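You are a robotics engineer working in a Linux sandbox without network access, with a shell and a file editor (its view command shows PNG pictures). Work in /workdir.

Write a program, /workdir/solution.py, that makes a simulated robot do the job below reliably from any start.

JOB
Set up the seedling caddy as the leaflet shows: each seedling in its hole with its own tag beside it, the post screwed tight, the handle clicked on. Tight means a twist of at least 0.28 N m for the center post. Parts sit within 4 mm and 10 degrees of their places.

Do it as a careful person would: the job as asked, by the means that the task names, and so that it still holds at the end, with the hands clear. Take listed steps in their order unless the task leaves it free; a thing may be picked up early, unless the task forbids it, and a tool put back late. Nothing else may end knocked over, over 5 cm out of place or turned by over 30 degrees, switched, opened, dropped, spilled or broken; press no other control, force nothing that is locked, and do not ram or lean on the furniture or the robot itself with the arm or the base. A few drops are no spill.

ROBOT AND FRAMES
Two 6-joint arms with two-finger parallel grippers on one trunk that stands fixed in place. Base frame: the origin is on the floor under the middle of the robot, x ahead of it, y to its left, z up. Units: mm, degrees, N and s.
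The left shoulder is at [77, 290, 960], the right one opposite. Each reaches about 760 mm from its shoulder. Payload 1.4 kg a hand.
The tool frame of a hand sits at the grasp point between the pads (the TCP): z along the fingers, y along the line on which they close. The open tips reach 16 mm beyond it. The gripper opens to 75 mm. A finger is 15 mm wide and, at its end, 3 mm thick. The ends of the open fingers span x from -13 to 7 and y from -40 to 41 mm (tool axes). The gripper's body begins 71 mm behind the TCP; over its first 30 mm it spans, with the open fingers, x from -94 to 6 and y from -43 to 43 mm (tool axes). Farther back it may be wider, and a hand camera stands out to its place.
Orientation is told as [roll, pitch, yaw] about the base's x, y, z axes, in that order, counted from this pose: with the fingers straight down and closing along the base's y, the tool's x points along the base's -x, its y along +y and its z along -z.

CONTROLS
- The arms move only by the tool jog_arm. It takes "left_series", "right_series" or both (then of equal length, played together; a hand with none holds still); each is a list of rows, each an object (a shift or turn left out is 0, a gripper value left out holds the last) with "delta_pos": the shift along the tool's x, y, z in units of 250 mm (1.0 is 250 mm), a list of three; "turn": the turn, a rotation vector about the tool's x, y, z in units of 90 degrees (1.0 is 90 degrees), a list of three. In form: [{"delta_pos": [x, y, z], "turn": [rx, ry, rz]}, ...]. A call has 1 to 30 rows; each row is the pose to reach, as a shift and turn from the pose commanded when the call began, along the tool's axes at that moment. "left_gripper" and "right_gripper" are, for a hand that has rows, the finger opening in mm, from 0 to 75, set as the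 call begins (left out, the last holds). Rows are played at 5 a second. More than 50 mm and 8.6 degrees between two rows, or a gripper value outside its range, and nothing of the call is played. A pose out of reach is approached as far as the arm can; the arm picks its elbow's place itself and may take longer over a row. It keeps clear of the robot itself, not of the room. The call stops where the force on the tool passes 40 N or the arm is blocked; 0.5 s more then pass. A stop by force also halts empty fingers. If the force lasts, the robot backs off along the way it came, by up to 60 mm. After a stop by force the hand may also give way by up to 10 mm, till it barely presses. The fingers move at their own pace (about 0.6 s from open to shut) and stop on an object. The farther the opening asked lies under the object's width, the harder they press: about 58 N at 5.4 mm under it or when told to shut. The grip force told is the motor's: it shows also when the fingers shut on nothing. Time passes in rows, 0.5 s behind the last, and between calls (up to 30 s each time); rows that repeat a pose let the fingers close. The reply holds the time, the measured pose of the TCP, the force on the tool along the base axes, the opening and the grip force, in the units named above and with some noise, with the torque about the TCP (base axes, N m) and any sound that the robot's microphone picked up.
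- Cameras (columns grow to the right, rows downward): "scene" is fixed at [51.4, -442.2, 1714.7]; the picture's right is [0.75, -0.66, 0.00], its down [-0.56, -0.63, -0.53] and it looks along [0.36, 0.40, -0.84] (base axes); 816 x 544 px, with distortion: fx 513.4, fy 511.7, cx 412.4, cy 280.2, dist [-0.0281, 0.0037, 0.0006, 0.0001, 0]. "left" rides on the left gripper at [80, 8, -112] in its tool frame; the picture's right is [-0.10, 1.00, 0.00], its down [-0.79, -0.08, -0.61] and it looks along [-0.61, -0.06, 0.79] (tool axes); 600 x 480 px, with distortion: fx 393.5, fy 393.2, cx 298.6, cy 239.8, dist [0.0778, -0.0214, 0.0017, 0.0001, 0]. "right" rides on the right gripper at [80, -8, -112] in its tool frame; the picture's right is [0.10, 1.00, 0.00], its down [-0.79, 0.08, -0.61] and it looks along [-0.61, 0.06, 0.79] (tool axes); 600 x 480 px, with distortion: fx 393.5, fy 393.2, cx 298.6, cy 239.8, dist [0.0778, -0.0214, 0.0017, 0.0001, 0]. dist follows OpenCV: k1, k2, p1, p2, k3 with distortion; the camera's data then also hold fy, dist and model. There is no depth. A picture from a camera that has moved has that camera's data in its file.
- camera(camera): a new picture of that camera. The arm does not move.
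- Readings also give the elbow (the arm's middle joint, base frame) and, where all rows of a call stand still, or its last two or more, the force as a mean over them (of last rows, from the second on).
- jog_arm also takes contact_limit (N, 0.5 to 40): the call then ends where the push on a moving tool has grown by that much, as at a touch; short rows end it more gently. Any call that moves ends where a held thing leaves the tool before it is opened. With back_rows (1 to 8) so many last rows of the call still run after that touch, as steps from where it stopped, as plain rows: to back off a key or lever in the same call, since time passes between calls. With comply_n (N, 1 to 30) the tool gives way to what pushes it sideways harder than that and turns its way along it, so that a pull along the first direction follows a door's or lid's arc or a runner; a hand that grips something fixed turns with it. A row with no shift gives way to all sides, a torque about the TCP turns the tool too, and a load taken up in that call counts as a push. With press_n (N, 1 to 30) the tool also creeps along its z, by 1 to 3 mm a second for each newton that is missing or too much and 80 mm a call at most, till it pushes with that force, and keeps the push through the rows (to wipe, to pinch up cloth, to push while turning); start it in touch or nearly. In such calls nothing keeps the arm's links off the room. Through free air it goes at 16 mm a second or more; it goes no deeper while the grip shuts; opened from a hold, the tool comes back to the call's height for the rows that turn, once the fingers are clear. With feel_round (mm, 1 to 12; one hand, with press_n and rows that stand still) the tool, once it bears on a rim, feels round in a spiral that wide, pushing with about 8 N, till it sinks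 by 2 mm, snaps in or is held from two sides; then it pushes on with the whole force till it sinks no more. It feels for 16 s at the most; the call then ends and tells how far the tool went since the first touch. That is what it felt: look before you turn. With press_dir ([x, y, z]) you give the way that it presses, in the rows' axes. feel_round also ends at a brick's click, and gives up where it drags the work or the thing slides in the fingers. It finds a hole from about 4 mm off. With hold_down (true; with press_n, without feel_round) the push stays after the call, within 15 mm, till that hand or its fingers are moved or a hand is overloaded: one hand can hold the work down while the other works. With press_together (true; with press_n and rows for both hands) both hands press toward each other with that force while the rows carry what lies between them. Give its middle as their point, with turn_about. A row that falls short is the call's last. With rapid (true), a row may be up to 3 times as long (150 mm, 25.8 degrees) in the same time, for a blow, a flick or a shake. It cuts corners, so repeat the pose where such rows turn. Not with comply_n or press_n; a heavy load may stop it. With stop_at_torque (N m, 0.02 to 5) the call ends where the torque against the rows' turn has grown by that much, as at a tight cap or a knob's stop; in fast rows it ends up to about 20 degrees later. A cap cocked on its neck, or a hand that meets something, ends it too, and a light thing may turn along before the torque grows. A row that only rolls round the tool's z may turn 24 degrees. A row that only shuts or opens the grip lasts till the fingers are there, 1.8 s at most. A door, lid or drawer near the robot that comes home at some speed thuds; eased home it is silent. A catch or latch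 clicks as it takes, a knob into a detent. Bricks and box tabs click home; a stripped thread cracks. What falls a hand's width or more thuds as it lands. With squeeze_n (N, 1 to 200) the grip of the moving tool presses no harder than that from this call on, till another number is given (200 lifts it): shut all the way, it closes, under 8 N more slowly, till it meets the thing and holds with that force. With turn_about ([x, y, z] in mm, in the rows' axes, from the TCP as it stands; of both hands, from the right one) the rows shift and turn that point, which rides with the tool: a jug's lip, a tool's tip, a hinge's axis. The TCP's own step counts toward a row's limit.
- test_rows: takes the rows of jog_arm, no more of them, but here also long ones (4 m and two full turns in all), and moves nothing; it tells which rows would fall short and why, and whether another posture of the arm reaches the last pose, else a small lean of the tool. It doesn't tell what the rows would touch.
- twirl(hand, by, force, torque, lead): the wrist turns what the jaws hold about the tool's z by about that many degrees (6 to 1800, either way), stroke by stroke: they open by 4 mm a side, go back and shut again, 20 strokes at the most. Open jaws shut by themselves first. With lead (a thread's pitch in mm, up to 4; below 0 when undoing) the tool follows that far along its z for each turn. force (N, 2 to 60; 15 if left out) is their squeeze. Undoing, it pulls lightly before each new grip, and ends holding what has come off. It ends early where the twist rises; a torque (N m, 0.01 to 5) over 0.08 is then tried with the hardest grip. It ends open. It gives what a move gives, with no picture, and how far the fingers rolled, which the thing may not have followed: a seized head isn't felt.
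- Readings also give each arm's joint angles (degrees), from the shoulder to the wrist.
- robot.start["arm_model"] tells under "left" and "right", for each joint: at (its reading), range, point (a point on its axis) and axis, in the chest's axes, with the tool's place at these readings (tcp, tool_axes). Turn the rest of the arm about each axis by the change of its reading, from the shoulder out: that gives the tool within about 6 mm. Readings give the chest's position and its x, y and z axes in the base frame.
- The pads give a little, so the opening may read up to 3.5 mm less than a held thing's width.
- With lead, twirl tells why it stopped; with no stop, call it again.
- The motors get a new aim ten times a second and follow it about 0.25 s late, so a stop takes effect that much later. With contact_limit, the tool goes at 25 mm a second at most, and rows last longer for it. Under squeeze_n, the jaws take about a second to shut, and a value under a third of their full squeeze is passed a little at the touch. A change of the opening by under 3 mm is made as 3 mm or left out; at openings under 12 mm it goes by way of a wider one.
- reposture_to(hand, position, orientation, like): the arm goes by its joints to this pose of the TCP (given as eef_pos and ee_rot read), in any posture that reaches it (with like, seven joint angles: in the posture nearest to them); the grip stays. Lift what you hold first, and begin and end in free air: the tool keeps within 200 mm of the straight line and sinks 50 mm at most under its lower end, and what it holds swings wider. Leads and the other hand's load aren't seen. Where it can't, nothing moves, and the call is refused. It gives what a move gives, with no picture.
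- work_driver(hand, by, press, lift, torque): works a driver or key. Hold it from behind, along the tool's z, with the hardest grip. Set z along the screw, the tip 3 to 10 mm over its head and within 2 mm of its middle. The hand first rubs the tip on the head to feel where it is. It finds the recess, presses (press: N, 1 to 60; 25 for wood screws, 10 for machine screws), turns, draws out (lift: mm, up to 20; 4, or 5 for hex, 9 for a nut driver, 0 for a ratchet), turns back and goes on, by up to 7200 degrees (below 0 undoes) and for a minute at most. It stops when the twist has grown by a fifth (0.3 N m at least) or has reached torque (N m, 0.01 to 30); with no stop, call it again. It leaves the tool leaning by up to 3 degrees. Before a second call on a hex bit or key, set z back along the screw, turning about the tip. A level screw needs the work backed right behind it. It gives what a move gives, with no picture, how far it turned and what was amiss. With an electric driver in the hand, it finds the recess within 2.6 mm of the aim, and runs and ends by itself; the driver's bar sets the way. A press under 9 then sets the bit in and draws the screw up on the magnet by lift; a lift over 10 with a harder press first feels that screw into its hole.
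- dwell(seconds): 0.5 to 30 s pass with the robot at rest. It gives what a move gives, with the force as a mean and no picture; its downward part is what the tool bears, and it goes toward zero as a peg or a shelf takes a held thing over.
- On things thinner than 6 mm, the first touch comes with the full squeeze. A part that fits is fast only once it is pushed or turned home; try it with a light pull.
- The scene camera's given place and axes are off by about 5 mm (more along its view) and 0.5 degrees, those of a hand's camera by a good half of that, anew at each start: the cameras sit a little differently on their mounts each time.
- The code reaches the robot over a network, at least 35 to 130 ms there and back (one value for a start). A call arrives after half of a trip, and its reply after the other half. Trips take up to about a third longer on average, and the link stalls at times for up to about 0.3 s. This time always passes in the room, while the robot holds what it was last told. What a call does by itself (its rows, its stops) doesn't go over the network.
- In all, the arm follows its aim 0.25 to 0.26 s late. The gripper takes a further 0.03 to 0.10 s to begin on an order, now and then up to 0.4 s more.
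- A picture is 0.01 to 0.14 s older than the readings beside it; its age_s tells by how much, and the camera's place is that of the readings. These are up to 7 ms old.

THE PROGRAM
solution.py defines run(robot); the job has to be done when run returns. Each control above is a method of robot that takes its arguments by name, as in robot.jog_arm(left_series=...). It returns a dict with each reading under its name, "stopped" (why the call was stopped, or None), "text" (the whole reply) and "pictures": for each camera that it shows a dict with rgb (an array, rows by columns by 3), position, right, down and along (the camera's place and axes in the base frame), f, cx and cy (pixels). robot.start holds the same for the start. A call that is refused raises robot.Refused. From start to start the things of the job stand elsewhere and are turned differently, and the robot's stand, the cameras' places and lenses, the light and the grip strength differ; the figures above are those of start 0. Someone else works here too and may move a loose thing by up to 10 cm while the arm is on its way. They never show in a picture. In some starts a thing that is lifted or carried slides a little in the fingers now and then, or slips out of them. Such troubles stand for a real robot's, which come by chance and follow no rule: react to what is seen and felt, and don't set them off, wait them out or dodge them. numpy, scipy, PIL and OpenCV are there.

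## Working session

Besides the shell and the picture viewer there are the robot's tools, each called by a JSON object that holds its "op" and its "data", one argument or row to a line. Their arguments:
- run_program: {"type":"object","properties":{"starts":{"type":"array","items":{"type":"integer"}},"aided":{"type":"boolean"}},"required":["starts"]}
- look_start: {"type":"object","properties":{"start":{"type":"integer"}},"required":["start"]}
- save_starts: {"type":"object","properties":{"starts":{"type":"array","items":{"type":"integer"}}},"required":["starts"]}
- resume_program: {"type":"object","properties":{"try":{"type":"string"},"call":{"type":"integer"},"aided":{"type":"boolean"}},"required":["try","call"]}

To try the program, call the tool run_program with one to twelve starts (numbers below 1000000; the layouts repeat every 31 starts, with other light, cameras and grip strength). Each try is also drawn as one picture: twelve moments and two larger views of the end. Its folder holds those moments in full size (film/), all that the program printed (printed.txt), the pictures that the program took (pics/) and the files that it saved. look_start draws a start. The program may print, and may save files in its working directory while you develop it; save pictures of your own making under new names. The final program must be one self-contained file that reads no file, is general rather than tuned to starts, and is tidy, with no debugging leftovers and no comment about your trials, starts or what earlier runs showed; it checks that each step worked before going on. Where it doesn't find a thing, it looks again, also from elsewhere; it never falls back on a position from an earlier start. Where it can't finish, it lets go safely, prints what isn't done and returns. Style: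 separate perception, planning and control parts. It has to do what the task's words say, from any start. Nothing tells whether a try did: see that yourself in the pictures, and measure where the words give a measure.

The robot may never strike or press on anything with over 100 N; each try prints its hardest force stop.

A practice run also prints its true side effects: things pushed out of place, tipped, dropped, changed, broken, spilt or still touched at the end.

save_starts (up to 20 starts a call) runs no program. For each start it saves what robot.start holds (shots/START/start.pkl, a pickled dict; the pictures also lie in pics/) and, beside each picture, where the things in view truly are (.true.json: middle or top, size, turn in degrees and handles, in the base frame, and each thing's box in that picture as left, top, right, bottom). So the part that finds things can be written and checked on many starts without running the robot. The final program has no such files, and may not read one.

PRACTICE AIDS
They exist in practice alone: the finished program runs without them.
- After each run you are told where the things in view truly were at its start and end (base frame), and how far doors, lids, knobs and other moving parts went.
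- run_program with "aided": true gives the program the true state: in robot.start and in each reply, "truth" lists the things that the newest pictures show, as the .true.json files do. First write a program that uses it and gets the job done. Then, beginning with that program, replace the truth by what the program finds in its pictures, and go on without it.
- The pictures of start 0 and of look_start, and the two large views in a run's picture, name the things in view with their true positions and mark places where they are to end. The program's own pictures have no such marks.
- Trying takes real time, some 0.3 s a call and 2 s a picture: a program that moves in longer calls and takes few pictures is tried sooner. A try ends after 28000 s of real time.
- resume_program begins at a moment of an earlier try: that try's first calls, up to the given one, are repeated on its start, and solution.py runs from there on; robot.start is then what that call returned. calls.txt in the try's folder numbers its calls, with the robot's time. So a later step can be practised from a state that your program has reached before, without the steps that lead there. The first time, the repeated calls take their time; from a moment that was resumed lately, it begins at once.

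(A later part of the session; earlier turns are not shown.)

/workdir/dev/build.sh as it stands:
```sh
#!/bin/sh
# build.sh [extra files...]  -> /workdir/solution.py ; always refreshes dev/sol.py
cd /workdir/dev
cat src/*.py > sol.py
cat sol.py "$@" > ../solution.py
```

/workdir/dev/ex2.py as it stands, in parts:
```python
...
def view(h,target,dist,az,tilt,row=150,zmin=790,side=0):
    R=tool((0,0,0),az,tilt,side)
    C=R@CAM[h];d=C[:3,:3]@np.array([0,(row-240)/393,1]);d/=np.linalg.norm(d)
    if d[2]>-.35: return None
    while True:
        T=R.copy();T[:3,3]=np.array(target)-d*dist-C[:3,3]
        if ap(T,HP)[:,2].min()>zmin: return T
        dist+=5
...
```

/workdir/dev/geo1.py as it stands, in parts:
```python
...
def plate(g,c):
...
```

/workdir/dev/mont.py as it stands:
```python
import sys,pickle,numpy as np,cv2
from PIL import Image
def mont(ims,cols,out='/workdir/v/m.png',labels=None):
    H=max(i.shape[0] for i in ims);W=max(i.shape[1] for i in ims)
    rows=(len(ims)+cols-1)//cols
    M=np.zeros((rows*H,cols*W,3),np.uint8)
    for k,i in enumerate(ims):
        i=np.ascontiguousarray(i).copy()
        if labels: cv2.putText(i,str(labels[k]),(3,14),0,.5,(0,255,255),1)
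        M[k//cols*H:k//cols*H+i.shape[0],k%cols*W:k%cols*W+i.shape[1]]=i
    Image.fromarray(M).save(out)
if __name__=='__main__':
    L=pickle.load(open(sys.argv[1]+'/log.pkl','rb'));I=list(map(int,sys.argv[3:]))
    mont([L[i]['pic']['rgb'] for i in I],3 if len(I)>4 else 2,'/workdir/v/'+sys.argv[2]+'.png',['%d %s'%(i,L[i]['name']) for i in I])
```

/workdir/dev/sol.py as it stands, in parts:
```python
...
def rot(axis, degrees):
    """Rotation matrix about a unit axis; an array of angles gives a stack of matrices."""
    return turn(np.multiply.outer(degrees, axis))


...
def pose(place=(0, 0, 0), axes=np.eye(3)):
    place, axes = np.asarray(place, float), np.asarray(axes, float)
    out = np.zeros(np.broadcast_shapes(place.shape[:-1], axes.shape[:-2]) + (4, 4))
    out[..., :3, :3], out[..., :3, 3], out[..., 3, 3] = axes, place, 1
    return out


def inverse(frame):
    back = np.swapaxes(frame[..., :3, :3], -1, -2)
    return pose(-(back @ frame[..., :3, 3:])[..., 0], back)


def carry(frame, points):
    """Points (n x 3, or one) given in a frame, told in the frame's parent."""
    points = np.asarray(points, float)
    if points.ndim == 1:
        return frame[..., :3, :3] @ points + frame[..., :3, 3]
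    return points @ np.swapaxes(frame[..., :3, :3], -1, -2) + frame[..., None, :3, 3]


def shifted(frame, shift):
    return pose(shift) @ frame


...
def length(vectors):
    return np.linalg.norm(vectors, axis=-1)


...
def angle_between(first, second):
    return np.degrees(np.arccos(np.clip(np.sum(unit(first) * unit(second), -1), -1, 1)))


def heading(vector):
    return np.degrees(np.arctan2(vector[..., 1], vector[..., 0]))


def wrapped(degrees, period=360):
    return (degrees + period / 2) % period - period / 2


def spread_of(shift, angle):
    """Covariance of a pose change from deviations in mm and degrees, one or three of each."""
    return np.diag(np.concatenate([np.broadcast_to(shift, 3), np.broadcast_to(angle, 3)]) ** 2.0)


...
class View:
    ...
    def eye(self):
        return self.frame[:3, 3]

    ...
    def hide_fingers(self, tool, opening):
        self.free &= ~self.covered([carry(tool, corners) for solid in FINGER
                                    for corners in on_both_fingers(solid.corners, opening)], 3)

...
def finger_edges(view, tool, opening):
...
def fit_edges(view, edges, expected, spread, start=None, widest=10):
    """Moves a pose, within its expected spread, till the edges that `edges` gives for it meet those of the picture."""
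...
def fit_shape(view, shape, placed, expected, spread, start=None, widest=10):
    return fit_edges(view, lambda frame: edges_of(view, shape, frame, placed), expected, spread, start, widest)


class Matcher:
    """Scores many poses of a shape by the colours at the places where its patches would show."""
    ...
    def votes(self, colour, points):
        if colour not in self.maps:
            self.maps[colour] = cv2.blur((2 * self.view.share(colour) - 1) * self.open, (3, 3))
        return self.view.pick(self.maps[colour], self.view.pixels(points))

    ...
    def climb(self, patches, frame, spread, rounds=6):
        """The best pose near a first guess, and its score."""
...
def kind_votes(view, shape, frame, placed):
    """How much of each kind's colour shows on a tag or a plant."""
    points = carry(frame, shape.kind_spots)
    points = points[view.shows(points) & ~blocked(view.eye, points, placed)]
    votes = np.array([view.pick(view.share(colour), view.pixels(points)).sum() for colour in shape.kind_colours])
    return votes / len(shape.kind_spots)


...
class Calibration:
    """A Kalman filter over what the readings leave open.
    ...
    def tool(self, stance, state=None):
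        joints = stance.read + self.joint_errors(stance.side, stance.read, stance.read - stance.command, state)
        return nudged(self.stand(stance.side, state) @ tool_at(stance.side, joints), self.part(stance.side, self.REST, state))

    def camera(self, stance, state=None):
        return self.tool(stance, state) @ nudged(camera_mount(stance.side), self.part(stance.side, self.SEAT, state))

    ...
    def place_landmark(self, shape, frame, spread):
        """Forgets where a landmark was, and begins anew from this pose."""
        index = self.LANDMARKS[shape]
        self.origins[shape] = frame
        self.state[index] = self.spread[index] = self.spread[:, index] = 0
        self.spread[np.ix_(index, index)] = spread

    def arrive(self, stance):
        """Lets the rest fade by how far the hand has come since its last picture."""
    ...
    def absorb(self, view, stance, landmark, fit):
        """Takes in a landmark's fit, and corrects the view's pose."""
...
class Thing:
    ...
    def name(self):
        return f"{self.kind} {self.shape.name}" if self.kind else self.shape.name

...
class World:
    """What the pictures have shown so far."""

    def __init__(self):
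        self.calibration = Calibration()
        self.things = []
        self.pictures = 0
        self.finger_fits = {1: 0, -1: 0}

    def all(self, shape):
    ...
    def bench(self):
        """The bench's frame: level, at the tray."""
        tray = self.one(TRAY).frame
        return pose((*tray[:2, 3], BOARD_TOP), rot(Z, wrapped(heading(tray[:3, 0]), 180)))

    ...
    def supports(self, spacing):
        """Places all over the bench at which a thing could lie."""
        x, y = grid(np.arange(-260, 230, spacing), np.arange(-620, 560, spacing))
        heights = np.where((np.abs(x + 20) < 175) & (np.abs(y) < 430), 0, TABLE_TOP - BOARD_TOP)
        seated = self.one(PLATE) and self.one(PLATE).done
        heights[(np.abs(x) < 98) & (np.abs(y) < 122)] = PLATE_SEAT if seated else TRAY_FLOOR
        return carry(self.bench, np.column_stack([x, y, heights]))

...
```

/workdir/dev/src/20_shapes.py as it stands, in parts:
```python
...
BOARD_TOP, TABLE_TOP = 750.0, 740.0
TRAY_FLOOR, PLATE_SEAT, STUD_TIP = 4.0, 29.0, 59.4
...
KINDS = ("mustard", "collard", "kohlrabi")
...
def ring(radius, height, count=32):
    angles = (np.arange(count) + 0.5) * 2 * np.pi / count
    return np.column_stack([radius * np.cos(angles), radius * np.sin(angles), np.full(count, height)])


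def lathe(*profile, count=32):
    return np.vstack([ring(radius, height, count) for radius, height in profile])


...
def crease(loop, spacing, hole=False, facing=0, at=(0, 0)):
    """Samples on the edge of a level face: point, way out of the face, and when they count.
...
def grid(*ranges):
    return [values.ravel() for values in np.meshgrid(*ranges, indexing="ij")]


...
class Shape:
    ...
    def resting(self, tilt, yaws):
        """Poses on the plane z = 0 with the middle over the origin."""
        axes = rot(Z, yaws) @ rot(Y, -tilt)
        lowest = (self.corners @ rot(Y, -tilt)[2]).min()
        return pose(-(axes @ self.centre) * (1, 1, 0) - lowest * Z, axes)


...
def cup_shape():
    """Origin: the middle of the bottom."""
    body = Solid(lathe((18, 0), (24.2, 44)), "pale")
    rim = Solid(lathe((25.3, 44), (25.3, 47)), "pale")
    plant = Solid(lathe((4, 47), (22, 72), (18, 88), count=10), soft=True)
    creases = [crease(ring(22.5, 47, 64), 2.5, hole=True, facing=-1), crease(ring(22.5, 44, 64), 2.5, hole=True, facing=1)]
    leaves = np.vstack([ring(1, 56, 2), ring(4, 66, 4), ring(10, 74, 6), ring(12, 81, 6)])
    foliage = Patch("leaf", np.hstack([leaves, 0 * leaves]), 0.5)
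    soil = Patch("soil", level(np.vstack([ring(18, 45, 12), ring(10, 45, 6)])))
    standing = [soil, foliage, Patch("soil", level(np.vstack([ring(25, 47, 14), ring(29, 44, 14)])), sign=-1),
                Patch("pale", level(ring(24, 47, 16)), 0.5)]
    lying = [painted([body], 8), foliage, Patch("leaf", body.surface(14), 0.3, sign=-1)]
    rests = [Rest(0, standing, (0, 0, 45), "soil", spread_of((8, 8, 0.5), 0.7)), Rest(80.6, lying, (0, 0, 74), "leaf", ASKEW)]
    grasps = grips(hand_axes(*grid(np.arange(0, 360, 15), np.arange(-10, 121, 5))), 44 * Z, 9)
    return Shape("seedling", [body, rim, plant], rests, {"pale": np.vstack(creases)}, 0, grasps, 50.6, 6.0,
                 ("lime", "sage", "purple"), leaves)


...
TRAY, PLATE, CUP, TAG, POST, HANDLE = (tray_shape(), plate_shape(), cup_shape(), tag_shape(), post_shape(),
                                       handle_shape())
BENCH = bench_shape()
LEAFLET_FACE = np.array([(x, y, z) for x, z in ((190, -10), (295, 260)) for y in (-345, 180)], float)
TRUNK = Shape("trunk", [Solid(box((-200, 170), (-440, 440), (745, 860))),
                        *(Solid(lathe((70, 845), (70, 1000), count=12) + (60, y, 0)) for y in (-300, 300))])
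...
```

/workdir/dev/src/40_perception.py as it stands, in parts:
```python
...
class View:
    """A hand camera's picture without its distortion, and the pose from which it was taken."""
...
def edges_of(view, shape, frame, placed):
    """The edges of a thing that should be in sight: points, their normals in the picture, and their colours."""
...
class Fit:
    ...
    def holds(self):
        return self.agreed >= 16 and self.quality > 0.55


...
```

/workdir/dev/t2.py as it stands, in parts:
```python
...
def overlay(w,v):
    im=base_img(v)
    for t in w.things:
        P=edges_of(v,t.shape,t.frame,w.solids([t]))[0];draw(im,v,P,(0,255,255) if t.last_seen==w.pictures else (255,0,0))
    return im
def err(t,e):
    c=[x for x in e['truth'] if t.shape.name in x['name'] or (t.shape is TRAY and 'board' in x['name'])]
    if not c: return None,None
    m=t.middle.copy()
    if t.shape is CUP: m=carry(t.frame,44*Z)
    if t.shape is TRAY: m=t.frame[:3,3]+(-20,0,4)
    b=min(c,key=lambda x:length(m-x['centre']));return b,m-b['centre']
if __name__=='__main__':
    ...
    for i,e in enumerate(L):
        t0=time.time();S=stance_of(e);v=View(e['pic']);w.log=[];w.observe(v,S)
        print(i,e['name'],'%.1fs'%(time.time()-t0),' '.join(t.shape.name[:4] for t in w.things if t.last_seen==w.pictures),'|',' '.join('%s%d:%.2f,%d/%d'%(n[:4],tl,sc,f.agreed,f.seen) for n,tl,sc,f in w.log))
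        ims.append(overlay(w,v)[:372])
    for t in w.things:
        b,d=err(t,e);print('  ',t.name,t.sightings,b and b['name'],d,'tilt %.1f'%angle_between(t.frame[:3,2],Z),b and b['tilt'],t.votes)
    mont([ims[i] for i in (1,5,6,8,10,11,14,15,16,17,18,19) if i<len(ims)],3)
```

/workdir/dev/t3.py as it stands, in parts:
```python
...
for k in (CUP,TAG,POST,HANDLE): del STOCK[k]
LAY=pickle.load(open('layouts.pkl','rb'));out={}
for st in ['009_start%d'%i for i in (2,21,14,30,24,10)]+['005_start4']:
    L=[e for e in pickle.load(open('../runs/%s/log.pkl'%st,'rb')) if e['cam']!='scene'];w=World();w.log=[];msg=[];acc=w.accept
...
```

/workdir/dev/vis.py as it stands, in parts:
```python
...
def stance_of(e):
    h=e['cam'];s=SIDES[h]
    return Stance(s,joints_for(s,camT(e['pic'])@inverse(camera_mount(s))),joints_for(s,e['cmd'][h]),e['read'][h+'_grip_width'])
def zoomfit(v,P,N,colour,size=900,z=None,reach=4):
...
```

View /workdir/v/m.png

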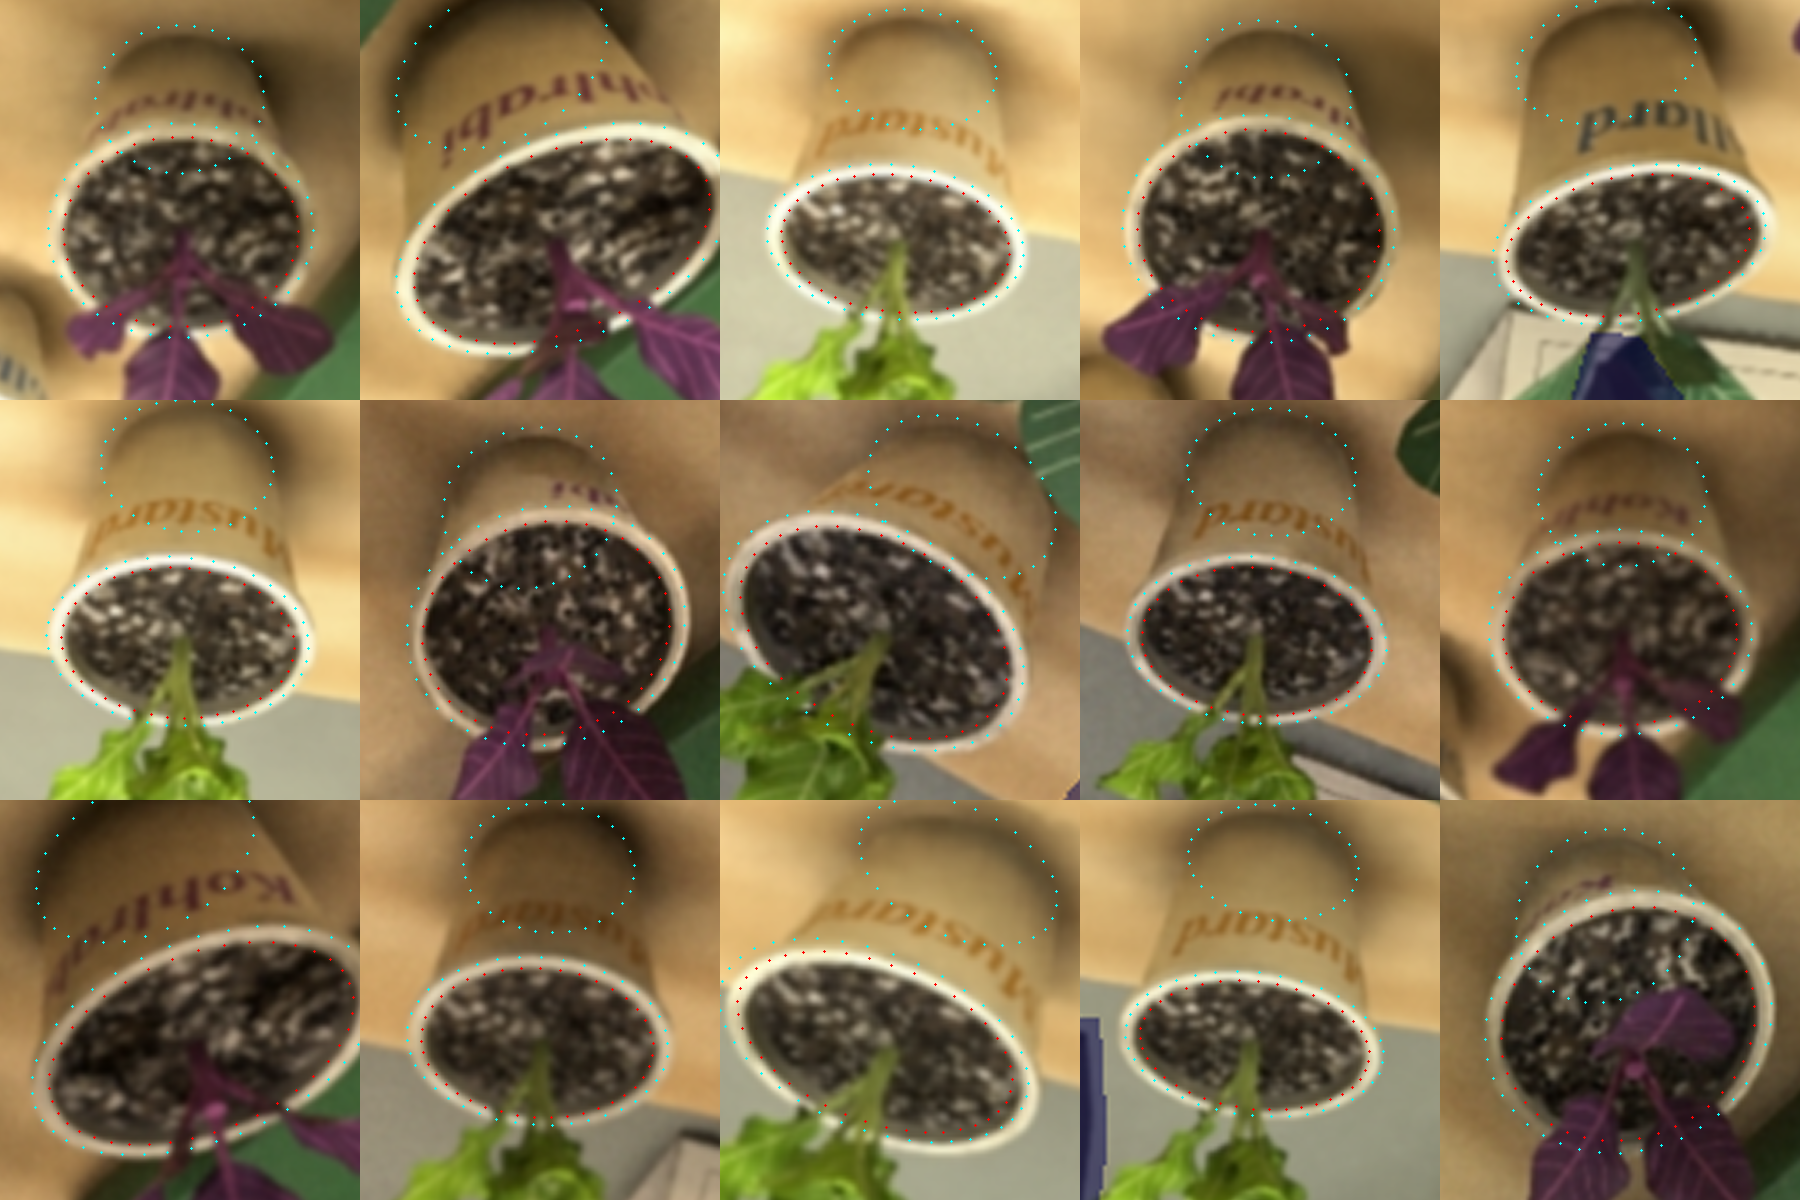

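```bash
cd /workdir/dev; python3 - <<'E'
p='src/20_shapes.py';s=open(p).read()
s=s.replace("creases = [crease(ring(22.5, 47, 64), 2.5, hole=True, facing=-1), crease(ring(22.5, 44, 64), 2.5, hole=True, facing=1)]","creases = [crease(ring(22.5, 47, 64), 2.5, hole=True), crease(ring(25.3, 47, 64), 4, facing=1)]")
s=s.replace("lathe((18, 0), (24.2, 44))","lathe((17.3, 0), (24.2, 44))")
open(p,'w').write(s)
E
cat > src/47_world.py <<'E'


STOCK = {TRAY: 1, PLATE: 1, POST: 1, HANDLE: 1, CUP: 6, TAG: 6}


@dataclass(eq=False)
class Thing:
    shape: Shape
    frame: np.ndarray
    spread: np.ndarray
    votes: np.ndarray = field(default_factory=lambda: np.zeros(3))
    last_seen: int = 0
    sightings: int = 0
    doubted: bool = False
    done: bool = False
    in_tool: np.ndarray = None

    @property
    def kind(self):
        return KINDS[self.votes.argmax()] if self.votes.max() > 2 * np.sort(self.votes)[1] + 0.15 else None

    @property
    def name(self):
        return f"{self.kind} {self.shape.name}" if self.kind else self.shape.name

    @property
    def middle(self):
        return carry(self.frame, self.shape.centre)

    @property
    def tilt(self):
        return angle_between(self.frame[:3, 2], Z)

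    @property
    def rest(self):
        return min(self.shape.rests, key=lambda rest: abs(rest.tilt - self.tilt))

    @property
    def is_landmark(self):
        return self.shape in Calibration.LANDMARKS and self.in_tool is None


class World:
    """What the pictures have shown so far."""

    def __init__(self):
        self.calibration = Calibration()
        self.things = []
        self.pictures = 0
        self.finger_fits = {1: 0, -1: 0}
        self.landmark_fits = {1: 0, -1: 0}

    def all(self, shape):
        return [thing for thing in self.things if thing.shape is shape]

    def one(self, shape):
        return next(iter(self.all(shape)), None)

    def lacks(self, shape):
        return sum(not thing.doubted for thing in self.all(shape)) < STOCK[shape]

    def just_saw(self, thing):
        return thing.last_seen == self.pictures

    @property
    def covered(self):
        """Whether the plate lies on the tray."""
        return any(plate.done for plate in self.all(PLATE))

    @property
    def bench(self):
        """The bench's frame: level, at the tray."""
        tray = self.one(TRAY).frame
        return pose((*tray[:2, 3], BOARD_TOP), rot(Z, wrapped(heading(tray[:3, 0]), 180)))

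    def solids(self, without=()):
        placed = [(solid, thing.frame) for thing in self.things if thing not in without for solid in thing.shape.solids]
        if self.one(TRAY):
            placed += [(solid, self.bench) for solid in BENCH.solids]
        return placed + [(solid, np.eye(4)) for solid in TRUNK.solids]

    def supports(self, spacing):
        """Places all over the bench at which a thing could lie."""
        x, y = grid(np.arange(-280, 230, spacing), np.arange(-620, 560, spacing))
        heights = np.where((np.abs(x + 20) < 175) & (np.abs(y) < 430), 0, TABLE_TOP - BOARD_TOP)
        heights[(np.abs(x) < 98) & (np.abs(y) < 122)] = PLATE_SEAT if self.covered else TRAY_FLOOR
        return carry(self.bench, np.column_stack([x, y, heights]))

    def put(self, thing, frame, spread):
        """Notes that a thing should now rest at this pose."""
        thing.frame, thing.spread, thing.in_tool, thing.doubted = frame, spread, None, False
        if thing.is_landmark:
            self.calibration.place_landmark(thing.shape, frame, spread)


class Observer:
    """Takes one picture into the world: follows what is known, doubts what has gone, searches for what is missing."""

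    def __init__(self, world, view, stance):
        self.world, self.calibration, self.view, self.stance = world, world.calibration, view, stance

    def observe(self):
        world, side = self.world, self.stance.side
        world.pictures += 1
        self.calibration.arrive(self.stance)
        self.view.frame = self.calibration.camera(self.stance)
        self.carry_along()
        if world.finger_fits[side] < 3 and self.stance.opening > 70:
            self.fit_fingers()
        self.view.hide_fingers(self.calibration.tool(self.stance), self.stance.opening)
        if not world.one(TRAY):
            x, y = grid(np.arange(300, 700, 14), np.arange(-250, 400, 14))
            self.search(TRAY, np.column_stack([x, y, np.full(len(x), BOARD_TOP)]))
        for thing in sorted(world.things, key=lambda thing: list(STOCK).index(thing.shape)):
            if not world.just_saw(thing) and not (thing.shape is TRAY and world.covered):
                self.follow(thing)
        for shape in STOCK:
            if shape is not TRAY and world.lacks(shape) and world.landmark_fits[side] >= 2:
                self.search(shape, world.supports(max(4.0, shape.radius / 14)))

    def carry_along(self):
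        for thing in self.world.things:
            if thing.in_tool is not None:
                thing.frame = self.calibration.tool(self.stance) @ thing.in_tool

    def fit_fingers(self):
        landmark = functools.partial(self.calibration.tool, self.stance)
        fit = fit_edges(self.view, lambda tool: finger_edges(self.view, tool, self.stance.opening),
                        *self.calibration.expect(self.view, self.stance, landmark), widest=30)
        if fit.quality > 0.6:
            self.calibration.absorb(self.view, self.stance, landmark, fit)
            self.world.finger_fits[self.stance.side] += 1

    def matcher(self, thing=None):
        """A matcher that is blind to the leaflet and to the other small things."""
        others = [other for other in self.world.things
                  if other is not thing and not other.doubted and other.shape not in Calibration.LANDMARKS]
        covers = [carry(other.frame, solid.corners) for other in others for solid in other.shape.solids]
        if self.world.one(TRAY):
            covers.append(carry(self.world.bench, LEAFLET_FACE))
        return Matcher(self.view, covers)

    def expect(self, thing):
        """The pose at which a thing should show, and the part of its spread that is due to the calibration."""
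        if thing.in_tool is not None:
            return thing.frame, 0 * thing.spread
        if thing.is_landmark:
            return self.calibration.expect(self.view, self.stance, functools.partial(self.calibration.landmark, thing.shape))
        on_tray = inverse(self.calibration.landmark(TRAY)) @ thing.frame
        return self.calibration.expect(self.view, self.stance, lambda states: self.calibration.landmark(TRAY, states) @ on_tray)

    def measure(self, thing, start=None):
        expected, spread = self.expect(thing)
        if thing.in_tool is not None:
            axes = np.kron(np.eye(2), self.calibration.tool(self.stance)[:3, :3])
            spread = axes @ thing.spread @ axes.T
        elif not thing.is_landmark:
            spread = spread + thing.spread
        placed = self.world.solids(without=[thing])
        fit = fit_shape(self.view, thing.shape, placed, expected, spread, start, 50 if thing.shape is TRAY else 12)
        if fit.quality < 0.7 and fit.seen >= 20 and start is None and thing.shape is not TRAY:
            start = self.matcher(thing).climb(thing.rest.patches, expected, spread)[0]
            fit = max(fit, fit_shape(self.view, thing.shape, placed, expected, spread, start), key=lambda fit: fit.agreed)
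        return fit

    def accept(self, thing, fit):
        world = self.world
        thing.last_seen, thing.sightings, thing.doubted = world.pictures, thing.sightings + 1, False
        if thing.is_landmark:
            before = self.calibration.landmark(TRAY)
            self.calibration.absorb(self.view, self.stance, functools.partial(self.calibration.landmark, thing.shape), fit)
            world.landmark_fits[self.stance.side] += fit.agreed > 80
            move = self.calibration.landmark(TRAY) @ inverse(before)
            for other in world.things:
                other.frame = self.calibration.landmark(other.shape) if other.is_landmark else move @ other.frame
            self.carry_along()
        elif thing.in_tool is not None:
            thing.frame, thing.in_tool = fit.frame, inverse(self.calibration.tool(self.stance)) @ fit.frame
        else:
            loose = fit.spread + self.expect(thing)[1] + spread_of(1.5, 1.5)
            thing.frame, thing.spread = fit.frame, np.linalg.inv(np.linalg.inv(loose) + np.linalg.inv(thing.rest.spread))
        if thing.shape.kind_colours:
            thing.votes = thing.votes + kind_votes(self.view, thing.shape, thing.frame, world.solids(without=[thing]))

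    def follow(self, thing):
        fit = self.measure(thing)
        if fit.holds:
            self.accept(thing, fit)
        elif fit.seen >= 25 and fit.quality < 0.4 and thing.shape is not TRAY:
            thing.doubted = True
        self.world.log.append((thing.shape.name, -1, 0, fit))

    def search(self, shape, places):
        world = self.world
        for rest in shape.rests:
            for frame, score in self.matcher().search(shape, rest, places, STOCK[shape] + 1):
                if score > 0.3 and world.lacks(shape) and self.matcher().score(rest.patches, frame[None])[0] > 0.3:
                    middle = carry(frame, shape.centre)
                    support = places[length((places - middle)[:, :2]).argmin(), 2]
                    laid = shape.resting(rest.tilt, heading(-frame[:3, 2] if rest.tilt else frame[:3, 0]))
                    self.consider(Thing(shape, shifted(laid, (*middle[:2], support)), rest.spread), frame, score)

    def consider(self, thing, start, score):
        """Lets a find join the world if its edges bear it out. It takes the place of a doubted thing."""
        world, shape = self.world, thing.shape
        doubted = [other for other in world.all(shape) if other.doubted]
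        world.things = [other for other in world.things if other not in doubted]
        fit = fit_shape(self.view, shape, world.solids(), thing.frame, thing.spread + self.vagueness(thing), start,
                        50 if shape is TRAY else 10)
        leafless = shape is CUP and kind_votes(self.view, shape, fit.frame, []).max() < 0.15
        world.log.append((shape.name, thing.rest.tilt, score, fit))
        if fit.holds and fit.agreed > shape.least_edges and not leafless:
            if len(world.all(shape)) + len(doubted) == STOCK[shape]:
                doubted.remove(min(doubted, key=lambda other: length(other.middle - thing.middle)))
            world.things.append(thing)
            world.put(thing, thing.frame, thing.spread)
            self.accept(thing, fit)
        world.things += doubted

    def vagueness(self, thing):
        return self.calibration.expect(self.view, self.stance, lambda states: np.tile(thing.frame, (len(states), 1, 1)))[1]
E
python3 - <<'E'
p='src/47_world.py';s=open(p).read()
s=s.replace("fit.agreed > shape.least_edges","fit.agreed > shape.radius / 2")
open(p,'w').write(s)
s=open('t2.py').read()
s=s.replace("w.observe(v,S)","Observer(w,v,S).observe()").replace("'%s%d:%.2f,%d/%d'%(n[:4],tl,sc,f.agreed,f.seen) for n,tl,sc,f in w.log))","('%s%d:%.2f,%d/%d'%(n[:4],tl,sc,f.agreed,f.seen) if tl>=0 else '%s:%d/%d'%(n[:2],f.agreed,f.seen)) for n,tl,sc,f in w.log if f.seen>12 and (tl>=0 or f.quality<.7)))").replace("' '.join(t.shape.name[:4] for t in w.things if t.last_seen==w.pictures)","''.join(t.shape.name[0] for t in w.things if t.last_seen==w.pictures)")
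s=s.replace("def err(t,e):","LAY=pickle.load(open('layouts.pkl','rb'))\ndef err(t,e):").replace("    b=min(c,","    m=carry(G,m)\n    if t.shape is PLATE: m[2]-=3.5\n    b=min(c,").replace("    for t in w.things:\n        b,d","    G=pose((*LAY[int(st.split('start')[1])]['tray'],750))@inverse(w.bench)\n    for t in w.things[1:]:\n        b,d").replace("t.sightings,b and b['name'],d","t.sightings,'DOUBT'*t.doubted,'' if b and t.name in b['name'] else 'WRONG',d").replace(",t.votes)",")")
open('t2.py','w').write(s)
E
./build.sh; python3 t2.py 009_start2 009_start30
```

```text
009_start2
0 start 0.1s t | tray0:0.65,110/137
1 start 0.1s  | tr:7/23
2 tray 2.8s tss | plat0:0.30,40/220 post87:0.53,24/55 post87:0.56,12/13 post0:0.49,13/24 post0:0.50,7/44 seed0:0.63,67/73 seed0:0.57,25/75 seed0:0.57,21/75 seed0:0.35,49/53 seed0:0.32,16/46 seed80:0.73,12/38 seed80:0.74,13/47 seed80:0.72,20/50 seed80:0.73,21/50 seed80:0.71,25/53 seed80:0.65,17/55 seed80:0.55,25/101 tag0:0.81,14/26 tag0:0.73,15/15 tag0:0.60,9/18 tag0:0.77,14/19 tag0:0.51,14/19 tag0:0.73,15/20 tag0:0.72,14/26 tag90:0.30,7/34
3 tray 2.3s tss | plat0:0.32,79/180 post87:0.54,14/18 seed0:0.53,22/75 seed0:0.37,26/46 seed0:0.42,21/56 seed80:0.63,26/128 seed80:0.57,10/107 seed80:0.58,20/104 seed80:0.62,18/87 seed80:0.51,18/103 seed80:0.53,9/72 seed80:0.54,16/34
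4 tray 2.1s tsstt | post87:0.50,12/13 post0:0.35,15/31 post0:0.39,17/51 seed0:0.37,52/57 seed80:0.67,16/63 seed80:0.54,3/46 seed80:0.57,13/77 seed80:0.61,11/66 seed80:0.49,4/50 seed80:0.49,5/37 seed80:0.61,23/70 tag0:0.76,11/15 tag0:0.72,15/17 tag0:0.71,19/25 tag0:0.74,17/24 tag0:0.46,10/31 tag0:0.61,10/26
5 survey 1.9s tppss | plat0:0.80,403/419 post87:0.83,60/67 hand104:0.33,19/39 hand0:0.33,16/29 seed0:0.60,23/75 seed0:0.62,23/75 seed0:0.57,22/76 seed0:0.52,24/75 seed0:0.42,26/45 seed0:0.37,18/51 seed80:0.80,16/43 seed80:0.78,21/56 seed80:0.75,15/52 seed80:0.77,13/59 seed80:0.65,19/45 seed80:0.61,24/36 seed80:0.62,27/46
6 plate 0.6s tp | se:14/53 se:3/24 seed0:0.55,15/63 seed80:0.53,14/64 seed80:0.46,12/73 seed80:0.54,10/34 seed80:0.58,22/43 seed80:0.44,7/36 seed80:0.50,16/72 seed80:0.42,23/115
7 plate 0.2s p | se:0/18 seed0:0.53,17/75 seed0:0.32,10/54
8 post 0.5s pp | se:15/41 se:5/45 seed80:0.54,22/102 seed80:0.39,15/63 seed80:0.52,7/50 seed80:0.33,17/46 seed80:0.34,7/56
9 post 0.7s tpp | se:24/116 se:16/71 hand104:0.49,6/76 hand0:0.55,25/50 hand0:0.39,3/46 seed0:0.53,24/75 seed0:0.33,10/49 seed0:0.39,17/54 seed80:0.63,23/51 seed80:0.57,10/73 seed80:0.64,18/73 seed80:0.56,21/49 seed80:0.58,28/54 seed80:0.54,15/66 seed80:0.47,33/129
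10 handle 0.3s ph | po:3/13 se:12/20 hand104:0.80,73/92 seed80:0.32,7/32
11 handle 0.2s pph | po:35/63 seed0:0.36,16/36
12 tray 1.5s tssppss | po:25/41 se:25/103 se:5/25 seed0:0.33,28/42 seed0:0.30,28/47 seed80:0.73,11/53 seed80:0.73,16/52 seed80:0.70,22/37 seed80:0.66,24/108 seed80:0.66,6/63 seed80:0.67,17/56 seed80:0.63,23/37
13 tray 1.5s tssp | se:13/99 se:13/63 se:13/128 se:14/116 seed0:0.47,22/76 seed0:0.33,20/33 seed0:0.33,32/75 seed80:0.60,15/115 seed80:0.46,13/78 seed80:0.55,14/105 seed80:0.56,8/88 seed80:0.53,4/50 seed80:0.44,23/113 seed80:0.52,17/69
14 survey 1.4s tsspssttt | se:2/22 se:17/64 ta:20/40 ta:3/36 seed0:0.54,60/60 seed0:0.39,72/72 seed0:0.36,16/37 seed0:0.41,23/77 seed0:0.35,12/70 seed80:0.76,18/40 seed80:0.71,5/45 seed80:0.73,13/46 seed80:0.69,14/46 seed80:0.69,14/47 seed80:0.58,23/74 seed80:0.74,15/41 tag0:0.74,20/23 tag0:0.67,27/27 tag0:0.62,15/23 tag0:0.70,25/27 tag90:0.35,9/33 tag90:0.36,10/40 tag90:0.39,7/37
15 survey 1.1s tssssss | seed0:0.62,60/62 seed0:0.38,17/48 seed0:0.50,49/50 tag0:0.32,15/30 tag0:0.33,6/16
16 survey 0.2s ssssss | 
17 cup 0.3s tssps | 
18 cup 0.3s tsssss | tag0:0.44,8/45
19 tag 0.7s tssstttst | ta:26/48 ta:3/52 tag0:0.54,7/51 tag0:0.33,7/33 tag0:0.57,20/38 tag0:0.34,30/39 tag90:0.44,14/42 tag90:0.39,7/45 tag90:0.43,15/41 tag90:0.31,10/66
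   collard seedling 11   [-0.83  0.91  1.66] tilt 0.3 0
   kohlrabi seedling 10   [-0.8  -1.07  2.02] tilt 0.3 0
   kohlrabi tag 1   [-3.34 11.65 -0.11] tilt 8.4 0
   plate 11   [ 0.03 -0.17  0.63] tilt 0.0 0
   post 5   [ 0.75  1.11 -0.65] tilt 87.3 87
   handle 2   [ 0.48  0.2  -0.35] tilt 102.8 104
   collard seedling 4   [-1.52  0.2   2.01] tilt 0.6 0
   mustard seedling 6   [0.39 0.34 0.2 ] tilt 0.3 0
   mustard tag 2   [ 1.82  0.17 -0.52] tilt 2.4 0
   collard tag 2   [ 2.29 -0.97 -1.02] tilt 2.4 0
   kohlrabi tag 2   [ 0.96  0.23 -0.17] tilt 1.2 0
   mustard seedling 3   [0.27 0.95 0.24] tilt 0.5 0
   kohlrabi seedling 4   [-0.09  0.54  1.73] tilt 0.4 0
   collard tag 1   [ 2.17  0.78 -0.64] tilt 3.1 0
   kohlrabi tag 1 DOUBT  [ -1.36 -27.81  -0.2 ] tilt 4.5 0
009_start30
0 start 0.1s t | tray0:0.82,163/167
1 start 0.1s t | 
2 tray 2.8s tssttt | plat0:0.34,84/271 post87:0.61,6/32 post0:0.38,15/40 post0:0.30,6/34 seed0:0.70,65/75 seed0:0.37,35/40 seed0:0.38,36/40 seed0:0.57,21/76 seed80:0.74,15/59 seed80:0.74,15/62 seed80:0.70,14/58 seed80:0.61,17/36 seed80:0.56,21/109 seed80:0.62,15/46 seed80:0.54,16/83 tag0:0.87,18/19 tag0:0.89,21/21 tag0:0.61,8/25 tag0:0.47,3/22 tag0:0.72,18/21 tag0:0.38,6/23 tag90:0.36,6/21 tag90:0.50,4/20 tag90:0.31,4/18 tag90:0.35,4/22
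3 tray 2.2s tsps | plat0:0.30,109/176 post87:0.43,13/16 seed0:0.56,21/75 seed0:0.38,36/36 seed0:0.40,19/52 seed0:0.57,70/70 seed80:0.54,20/120 seed80:0.60,24/100 seed80:0.68,18/116 seed80:0.55,18/76 seed80:0.55,15/69 seed80:0.54,17/79 seed80:0.58,11/87
4 tray 2.5s tstss | pl:3/49 post87:0.47,8/20 post0:0.46,16/50 post0:0.39,14/33 seed0:0.50,64/66 seed80:0.67,17/65 seed80:0.61,16/69 seed80:0.53,4/37 seed80:0.52,4/52 seed80:0.68,6/64 seed80:0.59,9/67 seed80:0.67,10/55 tag0:0.66,13/18 tag0:0.61,11/20 tag0:0.48,12/14 tag0:0.49,11/26
5 survey 1.6s tp | pl:233/347 post87:0.63,17/62 post0:0.34,10/28 post0:0.49,3/49 seed0:0.62,23/75 seed0:0.58,27/75 seed0:0.60,20/75 seed0:0.62,22/76 seed0:0.57,26/76 seed0:0.54,26/63 seed0:0.36,15/49 seed80:0.70,8/46 seed80:0.68,4/45 seed80:0.61,14/30 seed80:0.60,10/23 seed80:0.55,24/79 seed80:0.68,6/33 seed80:0.65,10/53
6 plate 0.8s tp | pl:197/315 post87:0.48,5/16 post87:0.46,8/19 seed0:0.66,15/65 seed0:0.50,18/61 seed80:0.55,28/78 seed80:0.51,20/109 seed80:0.56,16/38 seed80:0.44,18/57 seed80:0.44,7/100 seed80:0.56,29/79 seed80:0.42,8/54
7 plate 0.2s p | seed0:0.50,16/75 seed0:0.39,12/67 seed0:0.49,14/74
8 post 0.8s tpp | pl:115/168 post87:0.90,103/108 seed0:0.32,9/58 seed80:0.69,18/51 seed80:0.66,16/41 seed80:0.59,9/57 seed80:0.59,21/66 seed80:0.44,15/67 seed80:0.55,14/30 seed80:0.55,11/56
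9 post 0.9s tpph | pl:142/221 hand104:0.66,66/72 seed0:0.62,25/75 seed0:0.55,25/75 seed0:0.52,24/60 seed0:0.38,11/49 seed80:0.55,3/65 seed80:0.53,10/57 seed80:0.57,14/106 seed80:0.63,17/89 seed80:0.55,15/61 seed80:0.53,3/79 seed80:0.48,6/14
10 handle 0.4s pph | seed0:0.62,22/75 seed0:0.42,18/54 seed80:0.35,9/45 seed80:0.35,3/39
11 handle 0.2s pph | seed0:0.40,21/76 seed0:0.35,21/54
12 tray 1.5s tspsp | pl:156/255 po:46/67 seed0:0.46,28/76 seed80:0.69,8/49 seed80:0.62,21/62 seed80:0.66,14/103 seed80:0.69,14/56 seed80:0.68,2/41 seed80:0.61,11/30 seed80:0.65,7/50
13 tray 1.4s tsps | pl:148/240 seed0:0.56,23/75 seed0:0.44,28/75 seed0:0.43,24/57 seed80:0.49,22/97 seed80:0.60,11/120 seed80:0.62,22/88 seed80:0.44,21/86 seed80:0.50,25/111 seed80:0.55,13/105 seed80:0.58,14/133
14 survey 1.4s tssttpssssttt | pl:67/105 ta:15/25 ta:16/25 seed0:0.51,59/61 seed0:0.38,33/56 seed0:0.37,18/46 seed0:0.31,16/72 seed0:0.34,13/74 seed80:0.73,10/43 seed80:0.71,14/45 seed80:0.70,13/45 seed80:0.70,15/45 seed80:0.72,9/33 seed80:0.64,39/42 tag0:0.69,26/28 tag0:0.74,23/25 tag0:0.73,27/27
15 survey 0.5s tsssss | pl:6/30
16 survey 0.3s sssss | 
17 cup 0.2s tsspss | 
18 cup 0.2s tsss | se:0/14
19 tag 0.8s tstttsssttts | se:6/74 seed0:0.43,15/51 seed0:0.40,37/40
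20 lying 0.1s ss | 
21 lying 0.2s tssss | se:89/135
   collard seedling 12   [0.29 0.97 0.87] tilt 0.3 0
   mustard tag 2   [-0.04  0.2  -0.2 ] tilt 0.4 0
   mustard tag 4   [ 1.15  0.96 -1.11] tilt 1.3 0
   mustard tag 3   [ 1.04  0.57 -0.55] tilt 2.0 0
   plate 12   [  0.21 -79.97   0.37] tilt 0.1 0
   kohlrabi seedling 8   [-0.59 -0.63  1.25] tilt 0.3 0
   mustard seedling 7   [-0.81  0.25 -0.28] tilt 0.1 0
   post 5   [-0.05  2.57 -2.25] tilt 86.8 87
   handle 3   [ 0.85  1.29 -4.43] tilt 101.8 102
   mustard seedling 4   [ 0.36 -0.12  0.89] tilt 0.2 0
   kohlrabi seedling 6   [1.67 0.59 0.38] tilt 79.4 80
   collard tag 2   [ 1.27  0.23 -0.95] tilt 1.4 0
   kohlrabi tag 2   [ 0.96  0.87 -1.02] tilt 1.3 0
   kohlrabi tag 2   [ 1.02  0.42 -1.35] tilt 1.3 0
   collard seedling 3   [0.17 1.35 0.92] tilt 0.2 0
```

```bash
cd /workdir/dev; python3 - <<'E'
p='src/47_world.py';s=open(p).read()
s=s.replace('''        others = [other for other in self.world.things
                  if other is not thing and not other.doubted and other.shape not in Calibration.LANDMARKS]
''','''        others = [other for other in self.world.things if other is not thing and not other.doubted
                  and not (other.is_landmark and self.world.covered)]
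''').replace("blind to the leaflet and to the other small things.","blind to the leaflet and to the other things, but for the plate once it bears them.")
s=s.replace("if fit.holds and fit.agreed > shape.radius / 2 and not leafless:","if fit.quality > 0.78 and fit.agreed > max(20, shape.radius * 0.7) and not leafless:").replace("fit.quality < 0.4 and","fit.quality < 0.5 and")
open(p,'w').write(s)
p='src/40_perception.py';s=open(p).read()
s=s.replace("self.quality > 0.55","self.quality > 0.6")
open(p,'w').write(s)
E
./build.sh; cat > t5.py <<'E'
from vis import *
crops=[];name=sys.argv[1]
for st in sys.argv[2:]:
    L=pickle.load(open('../runs/009_start%s/log.pkl'%st,'rb'));w=World()
    for i,e in enumerate(L):
        v=View(e['pic']);w.log=[];Observer(w,v,stance_of(e)).observe()
        for t in w.things:
            if (t.shape.name in name.split(',') and (t.shape is not CUP or t.tilt>30)) and e['name'] in ('post','handle','lying','tag'):
                E=edges_of(v,t.shape,t.frame,w.solids([t]))
                if len(E[0])>55: crops.append(zoomfit(v,*E,size=440))
mont(crops[:16],4)
E
python3 t5.py post,handle,seedling 2 30 24 14
```

```text
(no output)
```

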